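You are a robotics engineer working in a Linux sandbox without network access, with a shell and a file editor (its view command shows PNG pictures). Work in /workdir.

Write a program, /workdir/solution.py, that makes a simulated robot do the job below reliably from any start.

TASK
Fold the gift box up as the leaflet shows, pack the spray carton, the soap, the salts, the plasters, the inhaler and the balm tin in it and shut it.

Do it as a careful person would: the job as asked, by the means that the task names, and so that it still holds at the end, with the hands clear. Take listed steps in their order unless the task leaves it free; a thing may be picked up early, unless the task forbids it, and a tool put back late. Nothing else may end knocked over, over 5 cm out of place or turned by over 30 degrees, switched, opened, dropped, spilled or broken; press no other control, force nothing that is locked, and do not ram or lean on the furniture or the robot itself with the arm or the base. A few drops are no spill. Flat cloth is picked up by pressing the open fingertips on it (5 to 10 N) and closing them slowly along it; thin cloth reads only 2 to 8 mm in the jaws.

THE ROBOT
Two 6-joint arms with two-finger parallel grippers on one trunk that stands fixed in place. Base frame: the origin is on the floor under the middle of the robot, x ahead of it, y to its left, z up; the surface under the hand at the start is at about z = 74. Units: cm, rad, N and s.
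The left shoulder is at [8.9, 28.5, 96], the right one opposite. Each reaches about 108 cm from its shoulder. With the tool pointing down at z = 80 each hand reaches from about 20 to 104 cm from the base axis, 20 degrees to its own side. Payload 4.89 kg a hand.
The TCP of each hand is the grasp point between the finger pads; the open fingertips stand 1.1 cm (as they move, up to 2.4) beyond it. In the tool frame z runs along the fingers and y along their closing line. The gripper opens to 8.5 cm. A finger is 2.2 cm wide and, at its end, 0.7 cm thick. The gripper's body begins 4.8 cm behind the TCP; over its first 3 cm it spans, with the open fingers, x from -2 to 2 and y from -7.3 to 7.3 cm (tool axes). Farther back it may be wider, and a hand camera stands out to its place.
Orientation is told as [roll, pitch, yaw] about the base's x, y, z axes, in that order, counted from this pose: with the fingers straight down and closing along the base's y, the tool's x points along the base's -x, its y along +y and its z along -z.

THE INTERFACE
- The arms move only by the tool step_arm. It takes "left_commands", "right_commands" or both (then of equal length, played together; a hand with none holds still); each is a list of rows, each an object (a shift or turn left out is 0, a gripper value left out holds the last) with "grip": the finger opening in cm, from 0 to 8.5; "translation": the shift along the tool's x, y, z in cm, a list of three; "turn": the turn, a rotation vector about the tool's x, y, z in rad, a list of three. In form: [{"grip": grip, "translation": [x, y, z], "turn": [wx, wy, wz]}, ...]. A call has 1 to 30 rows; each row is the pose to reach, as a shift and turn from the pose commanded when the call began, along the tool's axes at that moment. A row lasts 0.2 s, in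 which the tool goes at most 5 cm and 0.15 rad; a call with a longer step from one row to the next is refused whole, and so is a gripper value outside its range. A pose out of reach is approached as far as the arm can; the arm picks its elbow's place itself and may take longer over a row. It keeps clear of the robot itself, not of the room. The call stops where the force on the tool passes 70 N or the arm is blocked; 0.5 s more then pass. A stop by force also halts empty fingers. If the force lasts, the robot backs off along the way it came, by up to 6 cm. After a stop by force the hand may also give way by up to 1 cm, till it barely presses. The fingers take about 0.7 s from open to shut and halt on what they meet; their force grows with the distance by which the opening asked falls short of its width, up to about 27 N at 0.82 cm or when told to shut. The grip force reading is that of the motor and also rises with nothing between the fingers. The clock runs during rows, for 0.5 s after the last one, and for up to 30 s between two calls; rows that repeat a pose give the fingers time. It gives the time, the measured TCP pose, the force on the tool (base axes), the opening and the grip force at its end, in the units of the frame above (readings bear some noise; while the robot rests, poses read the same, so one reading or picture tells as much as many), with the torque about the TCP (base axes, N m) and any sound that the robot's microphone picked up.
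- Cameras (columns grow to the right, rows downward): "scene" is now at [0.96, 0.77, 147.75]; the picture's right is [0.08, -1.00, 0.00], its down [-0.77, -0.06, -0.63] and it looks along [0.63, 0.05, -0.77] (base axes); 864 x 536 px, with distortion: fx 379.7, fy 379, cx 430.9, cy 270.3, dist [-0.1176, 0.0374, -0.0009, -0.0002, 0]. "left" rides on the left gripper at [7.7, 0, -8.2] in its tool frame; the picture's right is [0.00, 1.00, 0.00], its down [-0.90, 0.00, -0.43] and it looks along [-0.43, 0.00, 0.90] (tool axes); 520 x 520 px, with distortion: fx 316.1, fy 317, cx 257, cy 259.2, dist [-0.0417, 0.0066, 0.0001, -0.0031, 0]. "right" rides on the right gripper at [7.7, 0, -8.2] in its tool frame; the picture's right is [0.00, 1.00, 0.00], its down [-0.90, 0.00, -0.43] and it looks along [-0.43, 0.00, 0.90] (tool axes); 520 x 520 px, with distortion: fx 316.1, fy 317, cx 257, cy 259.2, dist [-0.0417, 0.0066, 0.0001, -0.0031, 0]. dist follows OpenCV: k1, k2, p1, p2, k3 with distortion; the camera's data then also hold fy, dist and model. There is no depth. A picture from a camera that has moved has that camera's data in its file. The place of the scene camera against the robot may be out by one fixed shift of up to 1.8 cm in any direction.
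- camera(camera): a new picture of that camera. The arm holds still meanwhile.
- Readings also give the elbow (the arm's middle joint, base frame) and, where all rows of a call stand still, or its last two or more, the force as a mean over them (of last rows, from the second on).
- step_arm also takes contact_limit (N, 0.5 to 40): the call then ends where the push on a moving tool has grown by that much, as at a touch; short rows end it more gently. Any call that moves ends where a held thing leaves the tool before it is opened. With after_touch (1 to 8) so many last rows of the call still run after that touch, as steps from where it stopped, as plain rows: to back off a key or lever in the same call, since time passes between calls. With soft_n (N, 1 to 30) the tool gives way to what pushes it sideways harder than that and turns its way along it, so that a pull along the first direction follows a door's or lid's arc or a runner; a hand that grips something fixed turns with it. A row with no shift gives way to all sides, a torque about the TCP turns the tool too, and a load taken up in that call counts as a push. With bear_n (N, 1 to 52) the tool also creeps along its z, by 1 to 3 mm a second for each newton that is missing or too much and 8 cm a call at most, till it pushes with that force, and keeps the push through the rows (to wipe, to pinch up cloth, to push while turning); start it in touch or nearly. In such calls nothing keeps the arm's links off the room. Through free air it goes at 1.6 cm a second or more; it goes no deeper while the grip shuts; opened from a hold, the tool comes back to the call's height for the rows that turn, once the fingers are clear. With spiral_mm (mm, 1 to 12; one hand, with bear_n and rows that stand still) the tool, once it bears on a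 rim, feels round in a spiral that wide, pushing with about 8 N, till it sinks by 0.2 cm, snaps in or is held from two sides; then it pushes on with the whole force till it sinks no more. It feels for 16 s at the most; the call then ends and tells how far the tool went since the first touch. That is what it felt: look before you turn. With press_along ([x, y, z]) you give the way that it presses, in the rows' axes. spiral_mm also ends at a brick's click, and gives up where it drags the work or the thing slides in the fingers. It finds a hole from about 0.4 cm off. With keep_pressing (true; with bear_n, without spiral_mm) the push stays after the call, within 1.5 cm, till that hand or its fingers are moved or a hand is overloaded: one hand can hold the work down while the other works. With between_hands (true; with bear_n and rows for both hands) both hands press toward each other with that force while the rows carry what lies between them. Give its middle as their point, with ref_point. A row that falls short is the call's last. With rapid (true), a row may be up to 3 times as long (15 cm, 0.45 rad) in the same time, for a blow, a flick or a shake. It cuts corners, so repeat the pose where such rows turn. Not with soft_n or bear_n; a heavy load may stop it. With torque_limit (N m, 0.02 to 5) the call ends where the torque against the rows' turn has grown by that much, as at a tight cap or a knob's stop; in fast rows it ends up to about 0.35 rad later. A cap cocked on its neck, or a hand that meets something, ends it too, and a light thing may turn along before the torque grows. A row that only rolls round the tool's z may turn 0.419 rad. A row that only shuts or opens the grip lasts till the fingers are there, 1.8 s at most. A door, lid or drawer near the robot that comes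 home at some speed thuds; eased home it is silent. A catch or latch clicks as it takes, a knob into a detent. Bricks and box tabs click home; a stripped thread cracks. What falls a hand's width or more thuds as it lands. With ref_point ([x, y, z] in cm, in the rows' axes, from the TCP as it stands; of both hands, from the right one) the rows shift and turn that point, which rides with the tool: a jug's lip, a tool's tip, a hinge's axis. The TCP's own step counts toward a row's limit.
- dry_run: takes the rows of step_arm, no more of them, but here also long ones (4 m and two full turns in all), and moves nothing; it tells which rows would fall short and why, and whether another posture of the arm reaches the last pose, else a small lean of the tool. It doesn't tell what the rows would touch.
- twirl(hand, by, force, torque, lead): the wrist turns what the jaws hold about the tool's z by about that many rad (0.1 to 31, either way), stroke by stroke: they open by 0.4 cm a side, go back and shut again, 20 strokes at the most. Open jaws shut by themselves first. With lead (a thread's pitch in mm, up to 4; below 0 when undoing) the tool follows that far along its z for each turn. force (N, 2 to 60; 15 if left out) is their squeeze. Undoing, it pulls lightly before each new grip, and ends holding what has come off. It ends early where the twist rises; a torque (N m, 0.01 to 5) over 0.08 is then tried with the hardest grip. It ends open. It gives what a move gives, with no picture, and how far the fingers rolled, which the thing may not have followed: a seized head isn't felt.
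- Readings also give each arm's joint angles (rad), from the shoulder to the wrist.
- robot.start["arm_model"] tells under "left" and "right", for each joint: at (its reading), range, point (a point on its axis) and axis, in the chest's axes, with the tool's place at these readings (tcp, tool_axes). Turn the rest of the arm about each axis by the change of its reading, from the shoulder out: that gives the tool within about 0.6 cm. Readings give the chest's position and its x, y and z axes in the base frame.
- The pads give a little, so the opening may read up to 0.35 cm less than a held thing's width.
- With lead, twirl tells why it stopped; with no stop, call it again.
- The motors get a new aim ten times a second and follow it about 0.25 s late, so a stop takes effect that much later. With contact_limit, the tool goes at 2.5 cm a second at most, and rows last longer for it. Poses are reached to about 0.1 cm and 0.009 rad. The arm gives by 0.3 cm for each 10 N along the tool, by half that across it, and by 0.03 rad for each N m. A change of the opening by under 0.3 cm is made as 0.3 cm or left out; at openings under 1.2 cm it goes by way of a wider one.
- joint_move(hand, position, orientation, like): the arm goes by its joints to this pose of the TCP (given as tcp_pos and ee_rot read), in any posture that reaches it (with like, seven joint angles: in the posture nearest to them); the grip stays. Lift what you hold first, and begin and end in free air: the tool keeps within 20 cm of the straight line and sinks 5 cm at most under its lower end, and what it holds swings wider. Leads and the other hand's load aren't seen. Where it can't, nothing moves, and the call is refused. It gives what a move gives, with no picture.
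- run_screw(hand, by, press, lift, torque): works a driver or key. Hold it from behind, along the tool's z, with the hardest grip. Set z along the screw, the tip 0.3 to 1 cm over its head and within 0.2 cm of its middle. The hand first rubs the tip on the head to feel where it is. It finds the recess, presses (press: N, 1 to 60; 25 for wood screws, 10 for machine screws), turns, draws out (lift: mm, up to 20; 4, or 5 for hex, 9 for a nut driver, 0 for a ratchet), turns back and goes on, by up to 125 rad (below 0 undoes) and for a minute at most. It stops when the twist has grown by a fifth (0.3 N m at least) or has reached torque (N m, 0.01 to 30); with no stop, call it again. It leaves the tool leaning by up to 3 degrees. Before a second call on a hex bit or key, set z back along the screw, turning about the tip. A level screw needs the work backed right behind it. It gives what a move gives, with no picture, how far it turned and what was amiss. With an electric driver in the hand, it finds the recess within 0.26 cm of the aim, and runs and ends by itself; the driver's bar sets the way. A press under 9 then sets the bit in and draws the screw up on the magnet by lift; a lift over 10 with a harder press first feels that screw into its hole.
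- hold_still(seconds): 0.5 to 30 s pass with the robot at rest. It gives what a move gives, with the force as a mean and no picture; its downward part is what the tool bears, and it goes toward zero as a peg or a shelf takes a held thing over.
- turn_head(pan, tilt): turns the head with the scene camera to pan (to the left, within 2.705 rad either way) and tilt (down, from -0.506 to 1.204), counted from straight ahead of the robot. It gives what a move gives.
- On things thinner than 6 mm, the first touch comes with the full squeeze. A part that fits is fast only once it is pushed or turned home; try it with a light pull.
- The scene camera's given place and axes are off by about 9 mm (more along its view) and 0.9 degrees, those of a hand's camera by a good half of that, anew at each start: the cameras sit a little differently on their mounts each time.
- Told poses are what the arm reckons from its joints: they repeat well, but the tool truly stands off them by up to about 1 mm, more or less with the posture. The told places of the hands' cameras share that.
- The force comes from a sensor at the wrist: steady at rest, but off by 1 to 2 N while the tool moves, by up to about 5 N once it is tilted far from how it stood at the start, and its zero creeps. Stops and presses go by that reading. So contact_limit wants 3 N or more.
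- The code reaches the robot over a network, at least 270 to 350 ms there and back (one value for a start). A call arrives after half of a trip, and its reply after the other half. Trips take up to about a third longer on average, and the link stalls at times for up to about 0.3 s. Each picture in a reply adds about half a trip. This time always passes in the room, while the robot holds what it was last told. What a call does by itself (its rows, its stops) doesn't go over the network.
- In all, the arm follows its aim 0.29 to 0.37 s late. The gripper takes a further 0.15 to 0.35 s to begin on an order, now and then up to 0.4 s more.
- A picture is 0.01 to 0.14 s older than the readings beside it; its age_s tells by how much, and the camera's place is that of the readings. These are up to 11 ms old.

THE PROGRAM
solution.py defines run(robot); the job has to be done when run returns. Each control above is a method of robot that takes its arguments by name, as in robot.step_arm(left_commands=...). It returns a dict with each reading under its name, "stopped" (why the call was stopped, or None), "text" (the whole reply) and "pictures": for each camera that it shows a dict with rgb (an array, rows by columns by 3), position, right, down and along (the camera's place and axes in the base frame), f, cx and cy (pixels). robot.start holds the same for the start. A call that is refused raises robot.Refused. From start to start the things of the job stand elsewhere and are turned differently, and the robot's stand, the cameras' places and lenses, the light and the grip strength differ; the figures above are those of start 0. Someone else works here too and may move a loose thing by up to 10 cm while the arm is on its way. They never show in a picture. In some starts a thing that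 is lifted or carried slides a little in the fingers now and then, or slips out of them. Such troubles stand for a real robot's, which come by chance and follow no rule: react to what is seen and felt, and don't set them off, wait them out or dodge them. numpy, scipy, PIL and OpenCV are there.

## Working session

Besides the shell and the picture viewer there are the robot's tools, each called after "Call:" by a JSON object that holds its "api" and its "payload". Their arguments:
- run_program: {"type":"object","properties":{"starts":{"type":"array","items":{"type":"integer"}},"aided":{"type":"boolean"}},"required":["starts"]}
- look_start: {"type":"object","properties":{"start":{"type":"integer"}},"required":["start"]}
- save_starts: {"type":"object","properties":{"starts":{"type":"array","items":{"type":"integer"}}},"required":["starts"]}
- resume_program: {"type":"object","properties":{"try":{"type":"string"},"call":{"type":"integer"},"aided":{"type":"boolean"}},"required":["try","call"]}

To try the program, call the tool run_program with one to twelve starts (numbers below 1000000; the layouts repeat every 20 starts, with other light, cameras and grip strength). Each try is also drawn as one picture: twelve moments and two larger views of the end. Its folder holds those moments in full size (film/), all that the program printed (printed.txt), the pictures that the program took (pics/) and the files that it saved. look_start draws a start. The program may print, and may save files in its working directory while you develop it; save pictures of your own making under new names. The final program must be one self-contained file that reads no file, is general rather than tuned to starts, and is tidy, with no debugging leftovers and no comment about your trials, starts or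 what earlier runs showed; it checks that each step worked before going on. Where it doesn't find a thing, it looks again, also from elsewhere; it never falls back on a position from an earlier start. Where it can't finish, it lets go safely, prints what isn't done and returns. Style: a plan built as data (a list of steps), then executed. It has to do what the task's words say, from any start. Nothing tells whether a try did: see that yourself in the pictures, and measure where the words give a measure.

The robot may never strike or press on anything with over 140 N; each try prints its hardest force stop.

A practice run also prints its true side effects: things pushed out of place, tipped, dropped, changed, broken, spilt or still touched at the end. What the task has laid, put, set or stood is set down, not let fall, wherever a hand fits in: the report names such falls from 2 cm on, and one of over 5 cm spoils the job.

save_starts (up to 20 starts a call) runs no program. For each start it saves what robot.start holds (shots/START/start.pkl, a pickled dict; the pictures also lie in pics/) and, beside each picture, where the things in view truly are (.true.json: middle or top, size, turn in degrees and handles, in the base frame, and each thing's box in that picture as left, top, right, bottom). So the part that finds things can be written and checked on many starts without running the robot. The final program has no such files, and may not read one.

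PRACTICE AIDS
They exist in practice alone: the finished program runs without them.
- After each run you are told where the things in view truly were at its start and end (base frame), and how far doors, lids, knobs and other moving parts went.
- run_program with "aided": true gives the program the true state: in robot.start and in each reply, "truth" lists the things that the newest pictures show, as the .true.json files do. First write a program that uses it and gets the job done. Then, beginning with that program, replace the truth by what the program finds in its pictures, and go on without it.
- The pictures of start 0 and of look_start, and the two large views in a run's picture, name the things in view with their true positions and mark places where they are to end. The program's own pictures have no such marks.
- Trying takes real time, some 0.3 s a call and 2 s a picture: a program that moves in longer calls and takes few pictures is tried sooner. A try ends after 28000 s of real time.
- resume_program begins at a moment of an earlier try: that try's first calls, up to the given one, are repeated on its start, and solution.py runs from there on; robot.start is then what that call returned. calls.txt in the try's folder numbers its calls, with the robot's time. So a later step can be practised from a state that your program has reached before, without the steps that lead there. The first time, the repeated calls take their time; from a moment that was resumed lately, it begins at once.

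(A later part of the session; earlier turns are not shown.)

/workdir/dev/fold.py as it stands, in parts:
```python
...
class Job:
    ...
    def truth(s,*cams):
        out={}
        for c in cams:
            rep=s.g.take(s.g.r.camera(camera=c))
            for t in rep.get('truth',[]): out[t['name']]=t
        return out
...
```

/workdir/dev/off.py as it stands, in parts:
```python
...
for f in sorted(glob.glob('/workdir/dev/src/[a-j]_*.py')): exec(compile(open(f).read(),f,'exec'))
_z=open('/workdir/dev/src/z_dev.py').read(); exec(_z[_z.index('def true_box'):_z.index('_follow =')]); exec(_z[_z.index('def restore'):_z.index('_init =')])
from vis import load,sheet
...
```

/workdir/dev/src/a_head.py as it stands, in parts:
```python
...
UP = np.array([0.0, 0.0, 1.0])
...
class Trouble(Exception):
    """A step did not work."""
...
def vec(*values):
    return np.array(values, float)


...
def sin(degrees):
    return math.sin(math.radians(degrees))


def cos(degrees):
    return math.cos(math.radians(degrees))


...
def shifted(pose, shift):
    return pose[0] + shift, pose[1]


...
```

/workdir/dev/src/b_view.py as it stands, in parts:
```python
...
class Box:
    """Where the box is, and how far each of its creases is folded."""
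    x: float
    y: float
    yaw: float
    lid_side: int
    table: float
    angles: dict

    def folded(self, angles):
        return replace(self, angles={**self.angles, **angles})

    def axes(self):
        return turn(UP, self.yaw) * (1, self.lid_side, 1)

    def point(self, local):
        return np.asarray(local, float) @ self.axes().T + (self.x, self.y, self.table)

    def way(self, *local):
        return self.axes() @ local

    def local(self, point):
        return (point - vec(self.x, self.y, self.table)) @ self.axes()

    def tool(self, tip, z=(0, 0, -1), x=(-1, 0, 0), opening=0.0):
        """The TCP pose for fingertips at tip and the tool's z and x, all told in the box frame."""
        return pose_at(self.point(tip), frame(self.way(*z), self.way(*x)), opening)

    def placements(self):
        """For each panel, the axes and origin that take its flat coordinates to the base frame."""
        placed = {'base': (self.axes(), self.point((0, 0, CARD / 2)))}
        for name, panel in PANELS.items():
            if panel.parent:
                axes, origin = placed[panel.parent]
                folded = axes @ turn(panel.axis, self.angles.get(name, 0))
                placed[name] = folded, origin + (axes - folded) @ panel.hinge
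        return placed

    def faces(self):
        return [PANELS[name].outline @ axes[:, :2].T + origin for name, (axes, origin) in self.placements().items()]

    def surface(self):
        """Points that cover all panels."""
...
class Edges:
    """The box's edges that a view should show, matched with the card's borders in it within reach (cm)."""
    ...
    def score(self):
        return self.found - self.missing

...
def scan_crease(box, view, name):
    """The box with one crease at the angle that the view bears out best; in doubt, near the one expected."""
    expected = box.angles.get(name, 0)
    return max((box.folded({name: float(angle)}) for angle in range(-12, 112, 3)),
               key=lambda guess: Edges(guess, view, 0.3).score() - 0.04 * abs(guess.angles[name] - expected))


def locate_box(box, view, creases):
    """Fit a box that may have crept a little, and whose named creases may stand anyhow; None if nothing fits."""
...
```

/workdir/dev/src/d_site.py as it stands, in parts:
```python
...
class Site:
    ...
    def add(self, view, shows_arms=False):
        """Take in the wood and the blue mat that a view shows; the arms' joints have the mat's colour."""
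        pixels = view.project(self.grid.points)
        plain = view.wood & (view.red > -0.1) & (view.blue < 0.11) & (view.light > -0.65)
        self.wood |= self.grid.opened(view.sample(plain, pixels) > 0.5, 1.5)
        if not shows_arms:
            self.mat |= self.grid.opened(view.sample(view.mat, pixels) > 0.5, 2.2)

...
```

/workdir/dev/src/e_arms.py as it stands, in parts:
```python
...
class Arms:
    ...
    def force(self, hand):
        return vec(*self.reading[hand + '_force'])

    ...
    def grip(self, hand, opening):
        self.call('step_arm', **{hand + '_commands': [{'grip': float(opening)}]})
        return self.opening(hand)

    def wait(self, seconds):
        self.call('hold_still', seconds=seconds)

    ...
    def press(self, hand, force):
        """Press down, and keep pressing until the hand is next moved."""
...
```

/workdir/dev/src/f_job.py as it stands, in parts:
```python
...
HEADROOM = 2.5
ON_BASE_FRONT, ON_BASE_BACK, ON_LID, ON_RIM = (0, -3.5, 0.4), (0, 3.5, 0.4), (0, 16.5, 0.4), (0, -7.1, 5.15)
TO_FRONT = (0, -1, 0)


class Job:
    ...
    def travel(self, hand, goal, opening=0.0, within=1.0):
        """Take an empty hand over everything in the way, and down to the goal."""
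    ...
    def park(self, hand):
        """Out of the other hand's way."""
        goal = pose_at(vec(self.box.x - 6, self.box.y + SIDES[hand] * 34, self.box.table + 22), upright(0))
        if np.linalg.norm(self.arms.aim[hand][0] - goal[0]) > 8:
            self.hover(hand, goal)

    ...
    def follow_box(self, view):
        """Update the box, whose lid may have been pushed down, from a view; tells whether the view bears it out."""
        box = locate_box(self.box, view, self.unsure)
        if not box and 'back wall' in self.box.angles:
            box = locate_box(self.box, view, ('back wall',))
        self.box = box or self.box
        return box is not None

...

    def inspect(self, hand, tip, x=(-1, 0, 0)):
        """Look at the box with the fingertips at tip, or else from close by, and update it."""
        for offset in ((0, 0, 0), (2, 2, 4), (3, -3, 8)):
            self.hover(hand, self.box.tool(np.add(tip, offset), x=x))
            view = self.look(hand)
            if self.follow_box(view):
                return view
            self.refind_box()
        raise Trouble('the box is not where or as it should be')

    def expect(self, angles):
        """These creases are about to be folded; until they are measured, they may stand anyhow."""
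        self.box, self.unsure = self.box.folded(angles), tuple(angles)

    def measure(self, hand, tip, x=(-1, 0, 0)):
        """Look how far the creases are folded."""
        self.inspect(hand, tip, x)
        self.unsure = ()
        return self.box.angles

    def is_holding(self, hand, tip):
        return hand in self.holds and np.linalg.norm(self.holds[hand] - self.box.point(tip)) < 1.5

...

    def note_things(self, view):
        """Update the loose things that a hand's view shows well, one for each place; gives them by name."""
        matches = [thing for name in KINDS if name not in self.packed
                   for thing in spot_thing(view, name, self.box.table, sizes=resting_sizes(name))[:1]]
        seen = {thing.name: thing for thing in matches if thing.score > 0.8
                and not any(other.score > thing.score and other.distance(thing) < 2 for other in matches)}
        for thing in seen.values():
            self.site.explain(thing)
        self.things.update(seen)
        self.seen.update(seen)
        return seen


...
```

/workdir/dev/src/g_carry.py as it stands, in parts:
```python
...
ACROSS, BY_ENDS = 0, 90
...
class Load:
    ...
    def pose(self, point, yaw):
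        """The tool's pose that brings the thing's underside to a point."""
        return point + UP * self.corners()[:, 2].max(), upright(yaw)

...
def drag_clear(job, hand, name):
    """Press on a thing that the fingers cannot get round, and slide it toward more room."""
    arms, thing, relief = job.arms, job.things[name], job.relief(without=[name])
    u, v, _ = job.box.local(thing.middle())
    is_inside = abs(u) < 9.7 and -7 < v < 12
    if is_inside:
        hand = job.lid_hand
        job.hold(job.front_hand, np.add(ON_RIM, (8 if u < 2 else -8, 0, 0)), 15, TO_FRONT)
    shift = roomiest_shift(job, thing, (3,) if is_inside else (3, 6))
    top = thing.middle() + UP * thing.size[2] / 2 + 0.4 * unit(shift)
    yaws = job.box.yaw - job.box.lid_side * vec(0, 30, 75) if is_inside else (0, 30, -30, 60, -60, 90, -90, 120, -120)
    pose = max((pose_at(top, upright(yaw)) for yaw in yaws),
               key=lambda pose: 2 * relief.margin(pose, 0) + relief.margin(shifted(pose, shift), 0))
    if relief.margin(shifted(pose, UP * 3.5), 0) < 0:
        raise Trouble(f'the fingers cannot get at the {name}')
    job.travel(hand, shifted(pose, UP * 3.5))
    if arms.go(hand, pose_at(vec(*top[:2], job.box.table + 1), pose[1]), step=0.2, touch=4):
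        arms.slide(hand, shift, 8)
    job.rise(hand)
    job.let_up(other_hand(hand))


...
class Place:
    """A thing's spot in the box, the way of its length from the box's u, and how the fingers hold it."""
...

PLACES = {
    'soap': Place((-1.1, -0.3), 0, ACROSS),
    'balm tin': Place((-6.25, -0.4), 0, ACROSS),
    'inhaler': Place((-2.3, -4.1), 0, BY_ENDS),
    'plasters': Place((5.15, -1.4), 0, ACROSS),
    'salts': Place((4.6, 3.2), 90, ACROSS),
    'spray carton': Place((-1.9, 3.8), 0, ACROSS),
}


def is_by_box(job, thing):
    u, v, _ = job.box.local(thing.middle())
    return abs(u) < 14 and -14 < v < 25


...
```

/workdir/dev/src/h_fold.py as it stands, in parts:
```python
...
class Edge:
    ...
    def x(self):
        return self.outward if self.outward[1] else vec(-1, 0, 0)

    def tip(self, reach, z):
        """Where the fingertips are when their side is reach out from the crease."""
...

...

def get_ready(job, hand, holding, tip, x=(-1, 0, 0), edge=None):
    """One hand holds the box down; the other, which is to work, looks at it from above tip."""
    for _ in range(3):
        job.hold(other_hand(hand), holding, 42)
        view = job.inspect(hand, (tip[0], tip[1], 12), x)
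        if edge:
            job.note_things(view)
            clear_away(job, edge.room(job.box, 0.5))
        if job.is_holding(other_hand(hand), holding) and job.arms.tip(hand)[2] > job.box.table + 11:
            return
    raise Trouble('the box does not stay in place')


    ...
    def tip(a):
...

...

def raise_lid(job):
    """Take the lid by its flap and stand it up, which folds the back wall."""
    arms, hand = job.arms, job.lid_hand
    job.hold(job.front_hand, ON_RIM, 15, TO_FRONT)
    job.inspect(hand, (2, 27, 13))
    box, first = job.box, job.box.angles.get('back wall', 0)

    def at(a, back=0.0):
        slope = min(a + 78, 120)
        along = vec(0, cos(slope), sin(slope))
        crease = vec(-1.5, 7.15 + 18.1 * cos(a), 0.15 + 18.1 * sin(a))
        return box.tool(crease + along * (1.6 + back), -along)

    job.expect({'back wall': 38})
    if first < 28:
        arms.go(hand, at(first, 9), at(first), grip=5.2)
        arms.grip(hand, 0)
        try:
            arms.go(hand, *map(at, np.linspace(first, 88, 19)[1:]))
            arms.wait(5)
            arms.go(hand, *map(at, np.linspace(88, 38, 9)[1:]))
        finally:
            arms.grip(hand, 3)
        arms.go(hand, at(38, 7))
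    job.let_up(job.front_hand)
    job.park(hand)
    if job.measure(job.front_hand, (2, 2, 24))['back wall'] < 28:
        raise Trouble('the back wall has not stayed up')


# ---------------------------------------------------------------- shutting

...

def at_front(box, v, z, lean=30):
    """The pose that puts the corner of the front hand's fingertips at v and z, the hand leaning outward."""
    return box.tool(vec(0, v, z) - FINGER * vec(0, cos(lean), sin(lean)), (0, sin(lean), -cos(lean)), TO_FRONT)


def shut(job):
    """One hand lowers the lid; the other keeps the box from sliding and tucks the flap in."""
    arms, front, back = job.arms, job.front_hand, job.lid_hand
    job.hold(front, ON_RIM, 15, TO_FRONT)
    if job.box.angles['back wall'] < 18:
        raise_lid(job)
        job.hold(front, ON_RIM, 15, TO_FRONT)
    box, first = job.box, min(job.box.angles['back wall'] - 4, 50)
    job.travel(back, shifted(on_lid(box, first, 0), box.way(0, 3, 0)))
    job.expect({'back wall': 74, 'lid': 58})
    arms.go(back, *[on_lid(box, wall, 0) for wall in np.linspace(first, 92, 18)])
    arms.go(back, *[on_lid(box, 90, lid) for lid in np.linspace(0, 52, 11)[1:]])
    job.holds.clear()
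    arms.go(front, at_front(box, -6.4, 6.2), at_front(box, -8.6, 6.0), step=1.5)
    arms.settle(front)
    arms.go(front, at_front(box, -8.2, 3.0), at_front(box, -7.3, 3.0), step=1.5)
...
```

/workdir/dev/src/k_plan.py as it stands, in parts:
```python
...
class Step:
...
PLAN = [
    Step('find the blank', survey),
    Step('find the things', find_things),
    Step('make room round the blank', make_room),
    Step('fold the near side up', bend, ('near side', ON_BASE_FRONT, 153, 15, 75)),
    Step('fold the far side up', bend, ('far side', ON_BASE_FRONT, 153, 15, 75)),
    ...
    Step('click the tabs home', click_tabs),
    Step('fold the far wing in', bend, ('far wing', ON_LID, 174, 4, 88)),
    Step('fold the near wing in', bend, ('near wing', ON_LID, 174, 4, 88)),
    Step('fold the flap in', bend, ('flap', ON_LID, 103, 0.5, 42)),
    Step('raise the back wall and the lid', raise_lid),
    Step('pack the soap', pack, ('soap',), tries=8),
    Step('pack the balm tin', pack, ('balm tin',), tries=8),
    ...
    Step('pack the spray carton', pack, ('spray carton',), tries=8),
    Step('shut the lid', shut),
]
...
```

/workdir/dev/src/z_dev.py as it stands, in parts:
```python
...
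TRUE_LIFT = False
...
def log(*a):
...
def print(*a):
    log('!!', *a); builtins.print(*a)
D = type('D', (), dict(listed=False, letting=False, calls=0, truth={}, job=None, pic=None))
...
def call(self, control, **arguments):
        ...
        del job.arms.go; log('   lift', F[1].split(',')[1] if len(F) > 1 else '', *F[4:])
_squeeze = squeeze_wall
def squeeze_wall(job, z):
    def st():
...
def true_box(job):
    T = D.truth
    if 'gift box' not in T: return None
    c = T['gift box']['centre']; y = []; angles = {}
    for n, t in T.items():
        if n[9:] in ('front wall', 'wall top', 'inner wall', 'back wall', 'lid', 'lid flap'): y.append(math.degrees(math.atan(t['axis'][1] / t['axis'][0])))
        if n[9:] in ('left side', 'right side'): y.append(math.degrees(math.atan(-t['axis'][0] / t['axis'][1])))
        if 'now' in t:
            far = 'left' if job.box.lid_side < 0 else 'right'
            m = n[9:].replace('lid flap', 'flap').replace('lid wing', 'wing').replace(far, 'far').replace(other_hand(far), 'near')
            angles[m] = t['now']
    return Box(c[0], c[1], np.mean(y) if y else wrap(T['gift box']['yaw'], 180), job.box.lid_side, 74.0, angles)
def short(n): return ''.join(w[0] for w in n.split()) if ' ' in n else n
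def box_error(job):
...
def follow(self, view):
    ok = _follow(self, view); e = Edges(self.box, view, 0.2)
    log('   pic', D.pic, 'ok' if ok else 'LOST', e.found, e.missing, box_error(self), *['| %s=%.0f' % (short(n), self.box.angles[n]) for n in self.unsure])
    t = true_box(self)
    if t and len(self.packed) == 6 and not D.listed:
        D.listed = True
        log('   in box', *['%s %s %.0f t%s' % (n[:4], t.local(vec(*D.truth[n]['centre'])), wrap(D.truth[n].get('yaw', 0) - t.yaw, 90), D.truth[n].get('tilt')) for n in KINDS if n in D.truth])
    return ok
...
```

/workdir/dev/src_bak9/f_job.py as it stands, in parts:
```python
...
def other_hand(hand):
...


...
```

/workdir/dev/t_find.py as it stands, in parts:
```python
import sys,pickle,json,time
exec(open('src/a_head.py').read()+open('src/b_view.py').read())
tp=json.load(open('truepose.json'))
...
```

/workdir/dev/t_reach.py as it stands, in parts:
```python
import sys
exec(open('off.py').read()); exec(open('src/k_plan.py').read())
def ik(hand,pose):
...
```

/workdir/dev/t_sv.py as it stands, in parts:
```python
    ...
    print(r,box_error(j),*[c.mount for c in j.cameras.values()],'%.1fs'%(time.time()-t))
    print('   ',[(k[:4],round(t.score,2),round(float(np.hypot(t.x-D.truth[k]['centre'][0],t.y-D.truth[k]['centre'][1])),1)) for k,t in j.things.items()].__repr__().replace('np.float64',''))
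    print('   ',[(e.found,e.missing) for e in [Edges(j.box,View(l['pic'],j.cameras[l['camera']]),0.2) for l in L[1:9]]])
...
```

```bash
cd /workdir/dev; cat > layout3.py <<'E'
import numpy as np,sys
rng=np.random.default_rng(int(sys.argv[1]))
N=['spray','soap','salts','plasters','inhaler','balm']
S=np.array([(8.2,3.3),(5.5,3.6),(4.5,3.2),(6,3.4),(7.2,2.2),(3.7,3.7)])/2
LO=np.array([-8.1,-5.15]);HI=np.array([8.1,float(sys.argv[2])])
def gap(c1,h1,c2,h2):
    d=abs(c1-c2)-h1-h2
    return np.where((d>0).all(-1),np.linalg.norm(d,axis=-1),d.max(-1))
later=np.arange(6)[:,None]>np.arange(6)[None]
def ev(C,O,G,full=False):
    H=np.where(O[...,None],S[:,::-1],S); C=np.clip(C,LO+H,HI-H)
    ax=np.eye(2)[G]; w=(H*ax).sum(-1,keepdims=True)
    FH=ax*(w+1.4)+(1-ax)*1.1
    SH=ax*(w+1.5)+(1-ax)*1.6
    kn=np.full((6,1),2.4); kn[0]=1.7
    KH=ax*(w+kn)+(1-ax)*1.7
    gi=gap(C[:,:,None],H[:,:,None],C[:,None],H[:,None]); gi=np.where(later,gi,9)
    gf=gap(C[:,:,None],FH[:,:,None],C[:,None],H[:,None]); gf=np.where(later,gf,9)
    gs=gap(C[:,[3,5]],SH[:,[3,5]],C[:,:1],H[:,:1])
    gw=np.minimum(9.45-abs(C[...,0])-KH[...,0],C[...,1]-KH[...,1]+6.35)
    ge=gap(np.stack([abs(C[...,0]),C[...,1]],-1),KH,np.array([7.1,6.8]),np.array([2.8,0.3]))
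    allg=np.concatenate([gi.reshape(len(C),-1),gf.reshape(len(C),-1),gs,gw,ge],1)
    sc=-np.log(np.exp(-allg*8).sum(1))/8-5*(w[:,0,0]>4)
    if full: return gi,gf,gs,gw,ge
    return sc,allg.min(1),C
if __name__=='__main__':
  P=2000
  C=rng.uniform(LO,HI,(P,6,2));O=rng.integers(0,2,(P,6));G=rng.integers(0,2,(P,6))
  sc,m,C=ev(C,O,G); T=4000
  for it in range(T):
    t=0.15*(1-it/T)**2+0.002
    C2=C+rng.normal(0,1,C.shape)*rng.choice([0.05,0.2,0.8,5],(P,1,1))*(rng.random((P,6,1))<0.3)
    O2=O^(rng.random(O.shape)<0.04);G2=G^(rng.random(O.shape)<0.05)
    s2,m2,C2=ev(C2,O2,G2); a=s2-sc>t*np.log(rng.random(P))
    C[a],O[a],G[a],sc[a],m[a]=C2[a],O2[a],G2[a],s2[a],m2[a]
    if it%500==499:
        o=np.argsort(sc); b,g=o[:P//4],o[-P//4:]; C[b],O[b],G[b],sc[b],m[b]=C[g],O[g],G[g],sc[g],m[g]
  seen=set()
  for p in np.argsort(-sc):
    key=(tuple(O[p][:5]),tuple(G[p]))
    if key in seen: continue
    seen.add(key); print('%.2f %.2f'%(sc[p],m[p]),'; '.join('%s(%.2f,%.2f)%s g%s'%(N[i],*C[p,i],'UV'[O[p,i]],'UV'[G[p,i]]) for i in range(6)))
    if len(seen)>=4: break
E
(python3 layout3.py 1 5.6; python3 layout3.py 3 6.0) > /tmp/l1 & (python3 layout3.py 2 5.6; python3 layout3.py 4 6.0) > /tmp/l2; wait; cat /tmp/l1 /tmp/l2
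```

```text
0.23 0.38 spray(4.00,-0.40)U gV; soap(3.14,3.76)U gU; salts(-6.40,1.32)V gV; plasters(-2.22,2.51)V gV; inhaler(2.88,-3.99)U gU; balm(-4.61,-3.30)V gU
0.20 0.40 spray(-4.00,-2.53)U gV; soap(3.47,2.85)V gU; salts(3.65,-2.90)V gU; plasters(-4.80,2.60)V gU; inhaler(6.98,0.05)V gV; balm(-0.70,3.70)V gV
0.18 0.35 spray(5.39,1.50)V gU; soap(-2.59,2.79)V gU; salts(-6.50,1.31)V gV; plasters(1.40,1.16)V gV; inhaler(2.91,-4.05)U gU; balm(-4.51,-3.30)U gU
0.15 0.35 spray(-5.67,1.50)V gU; soap(-1.76,1.61)V gV; salts(6.47,1.34)V gV; plasters(2.17,2.46)V gV; inhaler(-2.86,-4.05)U gU; balm(4.59,-3.29)V gU
0.26 0.50 spray(4.00,-0.42)U gV; soap(-6.30,-0.67)V gV; salts(-2.27,-0.15)V gV; plasters(-2.79,4.30)U gU; inhaler(2.55,-4.05)U gU; balm(4.21,3.94)V gU
0.23 0.37 spray(-4.00,-0.33)U gV; soap(-3.30,4.06)U gU; salts(6.50,1.35)V gV; plasters(2.23,3.00)V gV; inhaler(-2.86,-4.05)U gU; balm(4.54,-3.30)U gU
0.22 0.40 spray(1.07,4.35)U gV; soap(2.26,-3.35)U gU; salts(-5.85,1.03)U gV; plasters(1.79,0.55)U gU; inhaler(7.00,0.10)V gV; balm(-4.52,-3.21)V gU
0.21 0.41 spray(-5.65,1.90)V gU; soap(-1.77,0.94)V gV; salts(6.50,1.25)V gV; plasters(2.14,2.84)V gV; inhaler(-2.87,-4.05)U gU; balm(4.59,-3.30)V gU
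0.23 0.38 spray(-4.00,-0.39)U gV; soap(-3.35,3.79)U gU; salts(6.49,1.30)V gV; plasters(2.22,2.50)V gV; inhaler(-2.89,-4.05)U gU; balm(4.54,-3.30)U gU
0.20 0.35 spray(2.19,1.50)V gU; soap(6.30,0.65)V gV; salts(-6.11,1.31)V gV; plasters(-1.91,2.38)V gV; inhaler(2.92,-4.05)U gU; balm(-4.47,-3.28)U gU
0.19 0.35 spray(-5.55,1.50)V gU; soap(2.57,2.55)V gU; salts(6.50,1.31)V gV; plasters(-1.56,2.20)V gV; inhaler(-2.85,-4.05)U gU; balm(4.62,-3.30)V gU
0.18 0.35 spray(2.35,1.50)V gU; soap(6.30,0.54)V gV; salts(-5.85,1.50)U gV; plasters(-1.50,2.44)V gV; inhaler(2.88,-4.05)U gU; balm(-4.58,-3.05)V gU
0.29 0.52 spray(-5.52,1.90)V gU; soap(2.53,2.43)V gU; salts(6.50,1.32)V gV; plasters(-1.53,2.72)V gV; inhaler(-2.87,-4.05)U gU; balm(4.55,-3.30)U gU
0.21 0.40 spray(-5.70,1.90)V gU; soap(3.37,4.17)U gU; salts(-1.77,3.75)V gV; plasters(0.93,-0.69)U gU; inhaler(-0.11,-4.05)U gU; balm(6.25,-1.52)U gV
0.21 0.39 spray(5.54,1.90)V gU; soap(-3.66,4.20)U gU; salts(-2.25,-0.24)V gU; plasters(1.62,2.96)V gV; inhaler(1.94,-4.05)U gU; balm(-6.25,-1.48)U gV
0.21 0.42 spray(-5.67,1.90)V gU; soap(-1.77,1.41)V gV; salts(6.27,1.33)V gV; plasters(2.15,2.56)V gV; inhaler(-2.80,-4.01)U gU; balm(4.67,-3.30)V gU
```

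```bash
cd /workdir/dev; cat > layout4.py <<'E'
import sys; sys.argv=['x','1','5.85']
from layout3 import *
np.set_printoptions(precision=2,suppress=True)
O=np.array([[1,1,1,1,0,0]]);G=np.array([[0,0,1,1,0,0]])
C=np.array([[(-5.52,1.9),(2.53,2.43),(6.5,1.32),(-1.53,2.72),(-2.87,-4.05),(4.55,-3.3)]])
P=300; C=np.repeat(C,P,0);O=np.repeat(O,P,0);G=np.repeat(G,P,0); sc,m,C=ev(C,O,G)
for it in range(3000):
    s2,m2,C2=ev(C+rng.normal(0,0.03,C.shape),O,G); a=s2>sc; C[a],sc[a],m[a]=C2[a],s2[a],m2[a]
p=sc.argmax(); print(sc[p],m[p],C[p].round(2).tolist())
gi,gf,gs,gw,ge=[x[0] for x in ev(C[p:p+1],O[:1],G[:1],True)]
for i in range(6):
    print(N[i],'things',{N[j]:round(gi[i,j],2) for j in range(i) if gi[i,j]<1.2},'fingers',{N[j]:round(gf[i,j],2) for j in range(i) if gf[i,j]<1.2},'wall %.2f ear %.2f'%(gw[i],ge[i]))
print(gs)
E
python3 layout4.py | sed 's/np.float64//g'
```

```text
0.27375452953802376 0.5157462687830479 [[-5.52, 1.75], [2.52, 2.46], [6.5, 1.32], [-1.55, 2.7], [-2.85, -4.05], [4.6, -3.3]]
spray things {} fingers {} wall 0.58 ear 3.05
soap things {} fingers {} wall 2.73 ear 2.34
salts things {'soap': (0.58)} fingers {'soap': (1.08)} wall 1.25 ear 0.53
plasters things {'spray': (0.61), 'soap': (0.58)} fingers {'soap': (1.18)} wall 3.65 ear 1.05
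inhaler things {'spray': (0.6)} fingers {'spray': (0.6)} wall 0.60 ear 8.85
balm things {'soap': (1.16), 'salts': (0.52)} fingers {'inhaler': (0.6)} wall 0.60 ear 8.10
[0.71 5.11]
```

```bash
cd /workdir/dev; python3 - <<'E'
p='src/g_carry.py'; s=open(p).read()
a=s.index("PLACES = {"); b=s.index("def is_by_box")
s=s[:a]+'''PLACES = {
    'spray carton': Place((-5.5, 1.7), 90, ACROSS),
    'soap': Place((2.5, 2.4), 90, ACROSS),
    'salts': Place((6.5, 1.25), 90, BY_ENDS),
    'plasters': Place((-1.55, 2.6), 90, BY_ENDS),
    'inhaler': Place((-2.85, -4.05), 0, BY_ENDS),
    'balm tin': Place((4.6, -3.3), 90, ACROSS),
}


'''+s[b:]
open(p,'w').write(s)
p='src/k_plan.py'; s=open(p).read()
a=s.index("    Step('pack the soap'"); b=s.index("    Step('shut the lid'")
s=s[:a]+''.join("    Step('pack the %s', pack, ('%s',), tries=8),\n"%(n,n) for n in ['spray carton','soap','salts','plasters','inhaler','balm tin'])+s[b:]
open(p,'w').write(s)
E
./mk dev from=082_start33:18
```

```text
082_start33 call 279
```

Call:
{"api": "resume_program", "payload": {"try": "082_start33", "call": 279, "aided": true}}

```text
start 33: the program ran to its end; ended at 997 s after 127 calls; force stops 0; side effects: none; picture: runs/083_start33/film.png
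truly, at the start (base frame, cm): gift box middle [59.9, -2.7, 74.1], turned 15.0 degrees; spray carton middle [73.8, 37.7, 75.6], turned 119.0 degrees; gift box inside top [59.9, -2.5, 74.3], turned 15.0 degrees; soap middle [85.3, 33.6, 75.0], turned 48.0 degrees; salts middle [61.2, -31.3, 75.1], turned -95.0 degrees; plasters middle [81.9, -28.3, 74.8], turned 45.0 degrees; inhaler middle [49.6, -31.0, 75.1], turned -116.0 degrees; balm tin middle [61.2, 32.1, 74.9], turned -145.0 degrees; gift box inner wall middle [63.9, -17.2, 74.1], turned to 0.0 degrees (shut 90.0, open 0.0); purple sample bottle middle [61.6, -49.0, 77.5], turned -78.0 degrees; gift box wall top middle [63.2, -14.6, 74.1], turned to -0.0 degrees (shut 90.0, open 0.0); gift box front wall middle [62.5, -11.9, 74.1], turned to -0.0 degrees (shut 90.0, open 0.0); gift box left front ear middle [50.9, -15.3, 74.1], turned to -0.0 degrees (shut 90.0, open 0.0); gift box right lid wing middle [65.5, 18.5, 74.1], turned to 0.0 degrees (shut 90.0, open 0.0); yellow sample bottle middle [50.6, -50.0, 77.5], turned -105.0 degrees; gift box lid flap middle [52.7, 23.5, 74.1], turned to 0.0 degrees (shut 90.0, open 0.0)
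truly, at the end (base frame, cm): gift box middle [60.5, -2.8, 74.1], turned 15.0 degrees; spray carton middle [54.9, -2.6, 75.9], turned -76.0 degrees; gift box inside top [60.5, -2.6, 74.3], turned 15.0 degrees; soap middle [62.2, 0.0, 75.3], turned 104.0 degrees; salts middle [66.4, -0.1, 75.4], turned -75.0 degrees; plasters middle [58.3, -0.7, 75.1], turned 105.0 degrees; inhaler middle [58.7, -7.4, 75.4], turned 15.0 degrees; balm tin middle [65.6, -4.7, 75.2], turned -40.0 degrees; yellow sample bottle middle [50.6, -50.0, 77.5], turned -105.0 degrees; purple sample bottle middle [61.6, -49.0, 77.5], turned -78.0 degrees; red sample bottle middle [55.6, -57.0, 77.5], turned -87.0 degrees; green sample bottle middle [67.6, -58.0, 77.5], turned -96.0 degrees; gift box wall top middle [62.2, -9.4, 79.0], turned to 81.0 degrees (shut 90.0, open 0.0); gift box back wall middle [58.7, 4.2, 76.6], turned to 87.6 degrees (shut 90.0, open 0.0); blue sample bottle middle [49.6, -64.0, 77.5], turned -69.0 degrees; gift box right back ear middle [65.5, 5.6, 76.6], turned to 89.8 degrees (shut 90.0, open 0.0)
truly, parts that move: gift box inner wall turns from 90 (shut) to 0 (open) degrees: 0 at the start, 0 to 109.5 on the way, 98.2 at the end; gift box wall top turns from 90 (shut) to 0 (open) degrees: -0 at the start, -0.3 to 97.8 on the way, 81 at the end; gift box front wall turns from 90 (shut) to 0 (open) degrees: -0 at the start, -0 to 91.8 on the way, 89.5 at the end; gift box left front ear turns from 90 (shut) to 0 (open) degrees: -0 at the start, -13.6 to 143.9 on the way, 89.6 at the end; gift box right lid wing turns from 90 (shut) to 0 (open) degrees: 0 at the start, 0 to 172 on the way, 100.1 at the end; gift box lid flap turns from 90 (shut) to 0 (open) degrees: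 0 at the start, 0 to 100.7 on the way, 84.4 at the end; gift box lid turns from 90 (shut) to 0 (open) degrees: 0 at the start, -0.2 to 95.2 on the way, 95.2 at the end; gift box left lid wing turns from 90 (shut) to 0 (open) degrees: 0 at the start, 0 to 168.1 on the way, 98 at the end
```

```bash
cd /workdir/dev; ./sm 1 v | cut -c1-260; ./mk dev from=082_start31:18
```

```text
== 083_start33
  18@279 seat 288 spray 0.00 [-0.02 -0.05 -0.04] tilt 0
  18@279 seat 292 spray 0.00 [0.05 0.01 0.03] tilt 0
  18@279 placed 297 spray True 0.84 0.00 [-0.02 -0.09 -0.02] tilt 0
  19@297 seat 305 soap 0.02 [ 0.06 -0.05  0.04] tilt 0
  19@297 seat 308 soap 0.00 [-0.01  0.06  0.09] tilt 0
  19@297 placed 313 soap True 0.93 0.07 [-0.02 -0.09  0.03] tilt 0
  20@313 seat 322 salts -0.05 [-0.03 -0.03 -0.09] tilt 0
  20@313 seat 325 salts -0.03 [ 0.01 -0.02 -0.09] tilt 0
  20@313 placed 330 salts True 0.99 0.00 [-0.02 -0.07  0.03] tilt 0
  21@330 seat 338 plast 0.06 [ 0.17 -0.03 -0.01] tilt 0
  21@330 seat 341 plast 0.00 [ 0.15 -0.01  0.  ] tilt 0
  21@330 placed 346 plast True 0.95 0.00 [-0.07  0.06 -0.02] tilt 0
  22@346 seat 354 inhal 0.00 [ 0.05 -0.04 -0.02] tilt 0
  22@346 seat 357 inhal 0.00 [-0.05 -0.01 -0.02] tilt 0
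  22@346 placed 362 inhal True 0.70 0.02 [-0.03  0.01  0.03] tilt 0
  23@362 seat 371 balm  0.00 [-0.1  -0.06 -0.04] tilt 0
  23@362 seat 374 balm  -0.05 [-0.18  0.04 -0.09] tilt 0
  23@362 placed 379 balm  True 0.95 0.01 [-0.03  0.07  0.03] tilt 0
  in box spra [-5.47  1.62  1.9 ] -0 t0 soap [2.35 2.29 1.3 ] -0 t0 salt [6.39 1.14 1.4 ] 1 t0 plas [-1.58  2.68  1.1 ] 1 t0 inha [-2.96 -3.88  1.4 ] 1 t0 balm [ 4.46 -3.11  1.2 ] 35 t0
  angles 8@5.2 89 89 73 | last 24@379
082_start31 call 291
```

Call:
{"api": "resume_program", "payload": {"try": "082_start31", "call": 291, "aided": true}}

```text
start 31: the program ran to its end; ended at 1017 s after 124 calls; force stops 0; side effects: none; picture: runs/084_start31/film.png
truly, at the start (base frame, cm): gift box middle [51.2, -14.5, 74.1], turned 151.0 degrees; spray carton middle [59.4, 13.1, 75.6], turned 10.0 degrees; gift box inside top [51.1, -14.6, 74.3], turned 151.0 degrees; soap middle [46.2, 24.3, 75.0], turned 158.0 degrees; salts middle [57.1, -49.2, 75.1], turned 83.0 degrees; plasters middle [48.2, -53.5, 74.8], turned -82.0 degrees; inhaler middle [66.1, -35.7, 75.1], turned 77.0 degrees; balm tin middle [37.6, 5.6, 74.9], turned -97.0 degrees; gift box inner wall middle [58.5, -1.4, 74.1], turned to -0.0 degrees (shut 90.0, open 0.0); gift box wall top middle [57.2, -3.7, 74.1], turned to -0.0 degrees (shut 90.0, open 0.0); purple sample bottle middle [51.6, -64.0, 77.5], turned -78.0 degrees; gift box right front ear middle [45.4, -0.1, 74.1], turned to -0.0 degrees (shut 90.0, open 0.0); gift box front wall middle [55.9, -6.1, 74.1], turned to -0.0 degrees (shut 90.0, open 0.0); yellow sample bottle middle [40.6, -65.0, 77.5], turned -105.0 degrees; box leaflet middle [79.5, -0.5, 87.3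], turned -90.0 degrees; gift box left lid wing middle [51.6, -36.4, 74.1], turned to 0.0 degrees (shut 90.0, open 0.0)
truly, at the end (base frame, cm): gift box middle [51.6, -14.8, 74.1], turned 152.0 degrees; gift box inside top [51.6, -15.0, 74.3], turned 152.0 degrees; purple sample bottle middle [51.6, -64.0, 77.5], turned -78.0 degrees; yellow sample bottle middle [40.6, -65.0, 77.5], turned -105.0 degrees; red sample bottle middle [45.6, -72.0, 77.5], turned -87.0 degrees; gift box right front ear middle [48.9, -5.6, 76.6], turned to 89.6 degrees (shut 90.0, open 0.0); green sample bottle middle [57.6, -73.0, 77.5], turned -96.0 degrees; gift box wall top middle [54.9, -8.8, 79.0], turned to 82.4 degrees (shut 90.0, open 0.0); gift box back wall middle [48.2, -21.2, 76.6], turned to 87.6 degrees (shut 90.0, open 0.0); gift box front wall middle [55.0, -8.5, 76.6], turned to 89.5 degrees (shut 90.0, open 0.0); gift box right side middle [43.1, -10.2, 76.6], turned to 89.6 degrees (shut 90.0, open 0.0); gift box inner wall middle [54.7, -9.1, 76.7], turned to 98.1 degrees (shut 90.0, open 0.0); gift box right lid wing middle [43.6, -11.0, 76.9], turned to 99.6 degrees (shut 90.0, open 0.0); gift box lid flap middle [54.5, -9.5, 76.4], turned to 83.4 degrees (shut 90.0, open 0.0); wooden tray middle [50.0, 46.8, 75.5], turned -90.0 degrees; blue sample bottle middle [39.6, -79.0, 77.5], turned -69.0 degrees
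truly, parts that move: gift box inner wall turns from 90 (shut) to 0 (open) degrees: -0 at the start, -0.1 to 109.7 on the way, 98.1 at the end; gift box wall top turns from 90 (shut) to 0 (open) degrees: -0 at the start, -0.4 to 97.9 on the way, 82.4 at the end; gift box right front ear turns from 90 (shut) to 0 (open) degrees: -0 at the start, -21.3 to 145.7 on the way, 89.6 at the end; gift box front wall turns from 90 (shut) to 0 (open) degrees: -0 at the start, -0 to 90.7 on the way, 89.5 at the end; gift box left lid wing turns from 90 (shut) to 0 (open) degrees: 0 at the start, 0 to 172 on the way, 99.9 at the end; gift box lid turns from 90 (shut) to 0 (open) degrees: -0 at the start, -0.3 to 94.7 on the way, 94.7 at the end; gift box lid flap turns from 90 (shut) to 0 (open) degrees: 0 at the start, 0 to 98.6 on the way, 83.4 at the end; gift box right lid wing turns from 90 (shut) to 0 (open) degrees: 0 at the start, 0 to 171.2 on the way, 99.6 at the end
```

```bash
cd /workdir/dev; ./sm 1 v | grep -v seat | cut -c1-260; cp -r src src_bak12; grep -A8 "^17 " ../runs/082_start32/log.txt | cut -c1-200; grep "^1[4-8] " ../runs/082_start3[23]/log.txt
```

```text
== 084_start31
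  18@291 placed 307 spray True 0.92 0.01 [ 0.05  0.13 -0.02] tilt 0
  19@307 placed 323 soap True 0.96 0.03 [-0.08 -0.03  0.03] tilt 0
  20@323 placed 340 salts True 0.96 0.02 [-0.01  0.01  0.03] tilt 0
  21@340 placed 356 plast True 0.97 0.01 [ 0.05 -0.02 -0.02] tilt 0
  22@356 placed 372 inhal True 0.81 0.00 [-0.   -0.12  0.03] tilt 0
  23@372 placed 389 balm  True 0.92 0.02 [-0.03  0.06  0.03] tilt 0
  in box spra [-5.4   1.98  1.9 ] -1 t0 soap [2.35 2.49 1.3 ] -1 t0 salt [6.39 1.35 1.4 ] 0 t0 plas [-1.4   2.68  1.1 ] 0 t0 inha [-2.79 -3.95  1.4 ] -1 t0 balm [ 4.53 -2.99  1.2 ] -8 t0
  24@389 pic 414 ok 87 6 err 0.21 0.19 -0.3 wt 87/82 flap 61/83 lid 91/95 | bw=89 | lid=91 | flap=61
  angles 8@5.3 89 91 61 | last 24@389
17 raise the back wall and the lid: call 274 t 663
   pic 279 ok 98 1 err -0.09 0.10 0.3 
   pic 283 ok 83 19 err -0.21 0.02 1.0 
   pic 295 ok 173 27 err -0.05 0.10 0.2 wt 86/81 | bw=39
18 pack the soap: call 295 t 721
   seat 303 soap 0.00 [-0.08  0.04  0.01] tilt 0
   pic 306 ok 83 9 err -0.02 0.16 0.2 wt 86/81
   seat 306 soap 0.00 [-0.01  0.04 -0.03] tilt 0
   placed 311 soap True 0.90 0.04 [ 0.15 -0.09  0.01] tilt 0
../runs/082_start32/log.txt:14 fold the far wing in: call 199 t 504
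../runs/082_start32/log.txt:15 fold the near wing in: call 228 t 566
../runs/082_start32/log.txt:16 fold the flap in: call 252 t 617
../runs/082_start32/log.txt:17 raise the back wall and the lid: call 274 t 663
../runs/082_start32/log.txt:18 pack the soap: call 295 t 721
../runs/082_start33/log.txt:14 fold the far wing in: call 181 t 469
../runs/082_start33/log.txt:15 fold the near wing in: call 211 t 533
../runs/082_start33/log.txt:16 fold the flap in: call 236 t 586
../runs/082_start33/log.txt:17 raise the back wall and the lid: call 258 t 632
../runs/082_start33/log.txt:18 pack the soap: call 279 t 688
```

```bash
cd /workdir/dev; python3 - <<'E'
def sub(p,a,b):
    s=open(p).read(); assert s.count(a)>=1,(p,a); open(p,'w').write(s.replace(a,b))
p='src/b_view.py'
sub(p,'''    """Where the box is, and how far each of its creases is folded."""''','''    """Where the box is, how far each of its creases is folded, and whether it is tipped back on its lid."""''')
sub(p,'''    angles: dict

''','''    angles: dict
    tipped: bool = False

''')
sub(p,'''                placed[name] = folded, origin + (axes - folded) @ panel.hinge
        return placed
''','''                placed[name] = folded, origin + (axes - folded) @ panel.hinge
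        if self.tipped:
            (base_axes, base), (lid_axes, lid) = placed['base'], placed['lid']
            tilt = base_axes @ lid_axes.T
            placed = {name: (tilt @ axes, base + tilt @ (origin - lid)) for name, (axes, origin) in placed.items()}
        return placed
''')
sub(p,'''    expected = box.angles.get(name, 0)
    return max((box.folded({name: float(angle)}) for angle in range(-12, 112, 3)),
               key=lambda guess: Edges(guess, view, 0.3).score() - 0.04 * abs(guess.angles[name] - expected))
''','''    expected = box.angles.get(name, 0)
    guesses = [box.folded({name: float(angle)}) for angle in range(-12, 112, 3)]
    if name == 'back wall':
        guesses += [replace(guess, tipped=not box.tipped) for guess in guesses if 5 < guess.angles[name] < 50]
    return max(guesses, key=lambda guess: Edges(guess, view, 0.3).score() - 0.04 * abs(guess.angles[name] - expected))
''')
p='src/f_job.py'
sub(p,'''ON_BASE_FRONT, ON_BASE_BACK, ON_LID, ON_RIM = (0, -3.5, 0.4), (0, 3.5, 0.4), (0, 16.5, 0.4), (0, -7.1, 5.15)
TO_FRONT = (0, -1, 0)
''','''TO_ROBOT, TO_FRONT, TO_BACK = (-1, 0, 0), (0, -1, 0), (0, 1, 0)


@dataclass(frozen=True)
class Hold:
    """How a hand holds the box down: where its fingertips are, the camera's side, its force and its lean."""
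    tip: tuple
    x: tuple = TO_ROBOT
    force: float = 42
    lean: float = 30


ON_BASE_FRONT, ON_BASE_BACK, ON_LID = Hold((0, -3.5, 0.4)), Hold((0, 3.5, 0.4)), Hold((0, 16.5, 0.4))
ON_BACK_WALL = Hold((0, 8.9, 1.0), TO_BACK, lean=40)
ON_RIM = Hold((0, -7.1, 5.15), TO_FRONT, force=15)
''')
s=open(p).read()
a=s.index("    def is_holding("); b=s.index("    def note_things(")
s=s[:a]+'''    def is_holding(self, hand, hold):
        return hand in self.holds and np.linalg.norm(self.holds[hand] - self.box.point(hold.tip)) < 1.5

    def hold(self, hand, hold):
        """Press the box to the table, leaning away from the other hand."""
        if self.is_holding(hand, hold):
            return
        self.park(other_hand(hand))
        self.inspect(hand, (2, min(hold.tip[1], 9), 16))
        lean = -hold.lean if hand == self.lid_hand else hold.lean
        goal = self.box.tool(hold.tip, (0, sin(lean), -cos(lean)), hold.x)
        self.travel(hand, shifted(goal, UP * 0.9))
        self.holds[hand] = self.box.point(hold.tip)
        if self.arms.press(hand, hold.force) < hold.force / 2 or abs(self.arms.pose(hand)[0][2] - goal[0][2]) > 0.9:
            raise Trouble('the holding hand does not bear on the box')

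'''+s[b:]
s=s.replace("x=(-1, 0, 0)","x=TO_ROBOT").replace('"""Update the box, whose lid may have been pushed down, from a view; tells whether the view bears it out."""','"""Update the box, which may have rocked or had its lid pushed, from a view; tells whether that fits."""')
open(p,'w').write(s)
sub('src/g_carry.py',"job.hold(job.front_hand, np.add(ON_RIM, (8 if u < 2 else -8, 0, 0)), 15, TO_FRONT)","job.hold(job.front_hand, replace(ON_RIM, tip=(8 if u < 2 else -8, *ON_RIM.tip[1:])))")
p='src/h_fold.py'
sub(p,"def get_ready(job, hand, holding, tip, x=(-1, 0, 0), edge=None):","def get_ready(job, hand, holding, tip, x=TO_ROBOT, edge=None):")
sub(p,"job.hold(other_hand(hand), holding, 42)","job.hold(other_hand(hand), holding)")
sub(p,'''    job.hold(front, ON_RIM, 15, TO_FRONT)
    if job.box.angles['back wall'] < 18:
        raise_lid(job)
        job.hold(front, ON_RIM, 15, TO_FRONT)
''','''    job.hold(front, ON_RIM)
''')
s=open(p).read()
a=s.index("def at_front("); b=s.index("def shut(")
at_front=s[a:b]; s=s[:a]+s[b:]
a=s.index("def raise_lid("); b=s.index("# ---------------------------------------------------------------- shutting")
s=s[:a]+at_front+'''def fold_back_wall(job):
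    """With the back wall held down, swing the tray upright by pushing on its front wall toward the crease.

    The card springs half back, which leaves the box tipped on its lid, where the wings and the flap can be creased.
    """
    arms, hand = job.arms, job.front_hand
    get_ready(job, hand, ON_BACK_WALL, (2, -9), TO_FRONT)
    box = job.box
    angle = goal = box.angles.get('back wall', 0)

    def on_wall(a, reach):
        return at_front(box, 7.15 - reach * cos(a) + 2.4 * sin(a), 0.15 + reach * sin(a) + 2.4 * cos(a), 30 - a / 3)

    job.box = replace(box, tipped=True)
    job.expect({'back wall': 38})
    arms.go(hand, shifted(on_wall(angle, 16), UP * 7), *[on_wall(angle, 15.2)] * 3)
    unloaded, reach = arms.force(hand), 14.4
    while angle < 87:
        if reach < 12.5:
            raise Trouble('the finger does not bear on the front wall')
        arms.go(hand, *[on_wall(a, reach) for a in np.linspace(angle, goal, 5)], step=0.15 if goal == angle else 1.0)
        push = (arms.force(hand) - unloaded) @ box.way(0, -cos(goal), sin(goal))
        reach -= np.clip((15 - push) * 0.035, -0.3, 0.3)
        angle, goal = goal, min(goal + 11, 87) if push > 8 else goal
    arms.wait(5)
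    arms.go(hand, *[on_wall(a, reach + 0.15) for a in np.linspace(87, 41, 11)], on_wall(41, 18))
    if job.measure(hand, (2, -4, 20), TO_FRONT)['back wall'] < 30:
        raise Trouble('the back wall has sprung back too far')


def stand_box(job):
    """Lift the lid by its flap, so that the box comes down on its base again."""
    arms, hand = job.arms, job.lid_hand
    job.park(job.front_hand)
    job.inspect(hand, (2, 27, 13))
    box, last = job.box, job.box.angles['back wall']

    def at(a, back=0.0):
        along = vec(0, cos(a + 70), sin(a + 70))
        crease = vec(0, 7.15 + 18.1 * cos(a), 0.15 + 18.1 * sin(a))
        return box.tool(crease + along * (1.6 + back), -along)

    if box.tipped:
        job.box = replace(box, tipped=False)
        arms.go(hand, at(0, 9), at(0), grip=5.2)
        arms.grip(hand, 0)
        try:
            arms.go(hand, *map(at, np.linspace(0, last + 2, 13)[1:]))
        finally:
            arms.grip(hand, 4)
        arms.go(hand, at(last, 7))
    job.expect({'back wall': last})
    job.park(hand)
    job.measure(job.front_hand, (2, 2, 24))
    if job.box.tipped:
        raise Trouble('the box does not stand on its base')


'''+s[b:]
open(p,'w').write(s)
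p='src/k_plan.py'
sub(p,"    Step('fold the far wing in'","    Step('fold the back wall up', fold_back_wall),\n    Step('fold the far wing in'")
sub(p,"Step('raise the back wall and the lid', raise_lid)","Step('stand the box on its base', stand_box)")
p='src/z_dev.py'
sub(p,"""    return Box(c[0], c[1], np.mean(y)""","""    if T['gift box'].get('tilt', 0) > 4:
        if 'gift box lid' not in T: return None
        c = vec(*T['gift box lid']['pivot']) - 11.95 * job.box.way(0, 1, 0)
    return Box(c[0], c[1], np.mean(y)""")
sub(p,"""box_error(self), *['| %s""","""box_error(self), *['T%s/%s' % (int(self.box.tipped), D.truth.get('gift box', {}).get('tilt'))] * bool(self.box.tipped or D.truth.get('gift box', {}).get('tilt')), *['| %s""")
sub(p,"_squeeze = squeeze_wall\n","""_back = fold_back_wall
def spied_back(job):
    go, F = job.arms.go, []
    def spy(*a, **k):
        r = go(*a, **k); f = job.arms.force(job.front_hand) @ job.box.axes(); p = job.box.local(job.arms.tip(job.front_hand)) - (0, 7.15, 0.15)
        a = math.degrees(math.atan2(p[2], -p[1]))
        F.append('%.0f/%.0f@%.0f,%.1f' % (f @ (0, -cos(a), sin(a)), f @ (0, -sin(a), -cos(a)), a, np.linalg.norm(p[1:])))
        if TRUE_LIFT and job.holds and np.linalg.norm(p) < 17: job.arms.call('camera', camera='scene'); F[-1] += '(%s)' % ' '.join('%.0f' % D.truth.get('gift box ' + n, {}).get('now', np.nan) for n in ('back wall', 'lid', 'front wall'))
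        return r
    job.arms.go = spy
    try: _back(job)
    finally:
        del job.arms.go; log('   lift back', *F[3:])
PLAN[14] = replace(PLAN[14], action=spied_back)
_squeeze = squeeze_wall
""")
E
awk 'length>120' src/[a-y]*.py; grep -n "raise_lid\|ON_RIM" src/*.py | cut -c1-140; ./mk dev from=082_start33:14 stop=18 lift=1
```

```text
src/f_job.py:18:ON_RIM = Hold((0, -7.1, 5.15), TO_FRONT, force=15)
src/g_carry.py:248:        job.hold(job.front_hand, replace(ON_RIM, tip=(8 if u < 2 else -8, *ON_RIM.tip[1:])))
src/h_fold.py:415:    job.hold(front, ON_RIM)
082_start33 call 181
```

Call:
{"api": "resume_program", "payload": {"try": "082_start33", "call": 181, "aided": true}}

```text
start 33: the program ran to its end; ended at 750 s after 148 calls; force stops 0; side effects: none; picture: runs/085_start33/film.png
truly, at the start (base frame, cm): gift box middle [59.9, -2.7, 74.1], turned 15.0 degrees; spray carton middle [73.8, 37.7, 75.6], turned 119.0 degrees; gift box inside top [59.9, -2.5, 74.3], turned 15.0 degrees; soap middle [85.3, 33.6, 75.0], turned 48.0 degrees; salts middle [61.2, -31.3, 75.1], turned -95.0 degrees; plasters middle [81.9, -28.3, 74.8], turned 45.0 degrees; inhaler middle [49.6, -31.0, 75.1], turned -116.0 degrees; balm tin middle [61.2, 32.1, 74.9], turned -145.0 degrees; gift box inner wall middle [63.9, -17.2, 74.1], turned to 0.0 degrees (shut 90.0, open 0.0); purple sample bottle middle [61.6, -49.0, 77.5], turned -78.0 degrees; gift box wall top middle [63.2, -14.6, 74.1], turned to -0.0 degrees (shut 90.0, open 0.0); gift box front wall middle [62.5, -11.9, 74.1], turned to -0.0 degrees (shut 90.0, open 0.0); gift box left front ear middle [50.9, -15.3, 74.1], turned to -0.0 degrees (shut 90.0, open 0.0); gift box right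 lid wing middle [65.5, 18.5, 74.1], turned to 0.0 degrees (shut 90.0, open 0.0); yellow sample bottle middle [50.6, -50.0, 77.5], turned -105.0 degrees; gift box lid flap middle [52.7, 23.5, 74.1], turned to 0.0 degrees (shut 90.0, open 0.0)
truly, at the end (base frame, cm): gift box middle [60.7, -2.8, 74.1], turned 15.0 degrees; spray carton middle [73.8, 37.7, 75.6], turned 119.0 degrees; gift box inside top [60.7, -2.6, 74.3], turned 15.0 degrees; soap middle [85.3, 33.6, 75.0], turned 48.0 degrees; salts middle [61.2, -31.3, 75.1], turned -95.0 degrees; plasters middle [81.9, -28.3, 74.8], turned 45.0 degrees; inhaler middle [49.6, -31.0, 75.1], turned -116.0 degrees; balm tin middle [61.2, 32.1, 74.9], turned -145.0 degrees; gift box lid flap middle [55.4, 17.3, 87.9], turned to 52.9 degrees (shut 90.0, open 0.0); gift box right lid wing middle [65.5, 13.9, 83.2], turned to 100.5 degrees (shut 90.0, open 0.0); gift box lid middle [56.7, 12.6, 81.6], turned to 0.1 degrees (shut 90.0, open 0.0); gift box wall top middle [62.4, -9.4, 79.0], turned to 80.9 degrees (shut 90.0, open 0.0); gift box left lid wing middle [48.3, 9.4, 83.2], turned to 99.1 degrees (shut 90.0, open 0.0); gift box right back ear middle [65.7, 5.8, 76.6], turned to 86.5 degrees (shut 90.0, open 0.0); gift box right side middle [70.1, -0.3, 76.6], turned to 88.7 degrees (shut 90.0, open 0.0); gift box inner wall middle [62.3, -9.0, 76.7], turned to 98.1 degrees (shut 90.0, open 0.0)
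truly, parts that move: gift box inner wall turns from 90 (shut) to 0 (open) degrees: 0 at the start, 0 to 109.5 on the way, 98.1 at the end; gift box wall top turns from 90 (shut) to 0 (open) degrees: -0 at the start, -0.3 to 97.8 on the way, 80.9 at the end; gift box front wall turns from 90 (shut) to 0 (open) degrees: -0 at the start, -0 to 91.8 on the way, 89.5 at the end; gift box left front ear turns from 90 (shut) to 0 (open) degrees: -0 at the start, -13.6 to 143.9 on the way, 89.6 at the end; gift box right lid wing turns from 90 (shut) to 0 (open) degrees: 0 at the start, 0 to 172 on the way, 100.5 at the end; gift box lid flap turns from 90 (shut) to 0 (open) degrees: 0 at the start, 0 to 98.8 on the way, 52.9 at the end; gift box lid turns from 90 (shut) to 0 (open) degrees: 0 at the start, -0.2 to 0.6 on the way, 0.1 at the end; gift box left lid wing turns from 90 (shut) to 0 (open) degrees: 0 at the start, 0 to 169.6 on the way, 99.1 at the end
```

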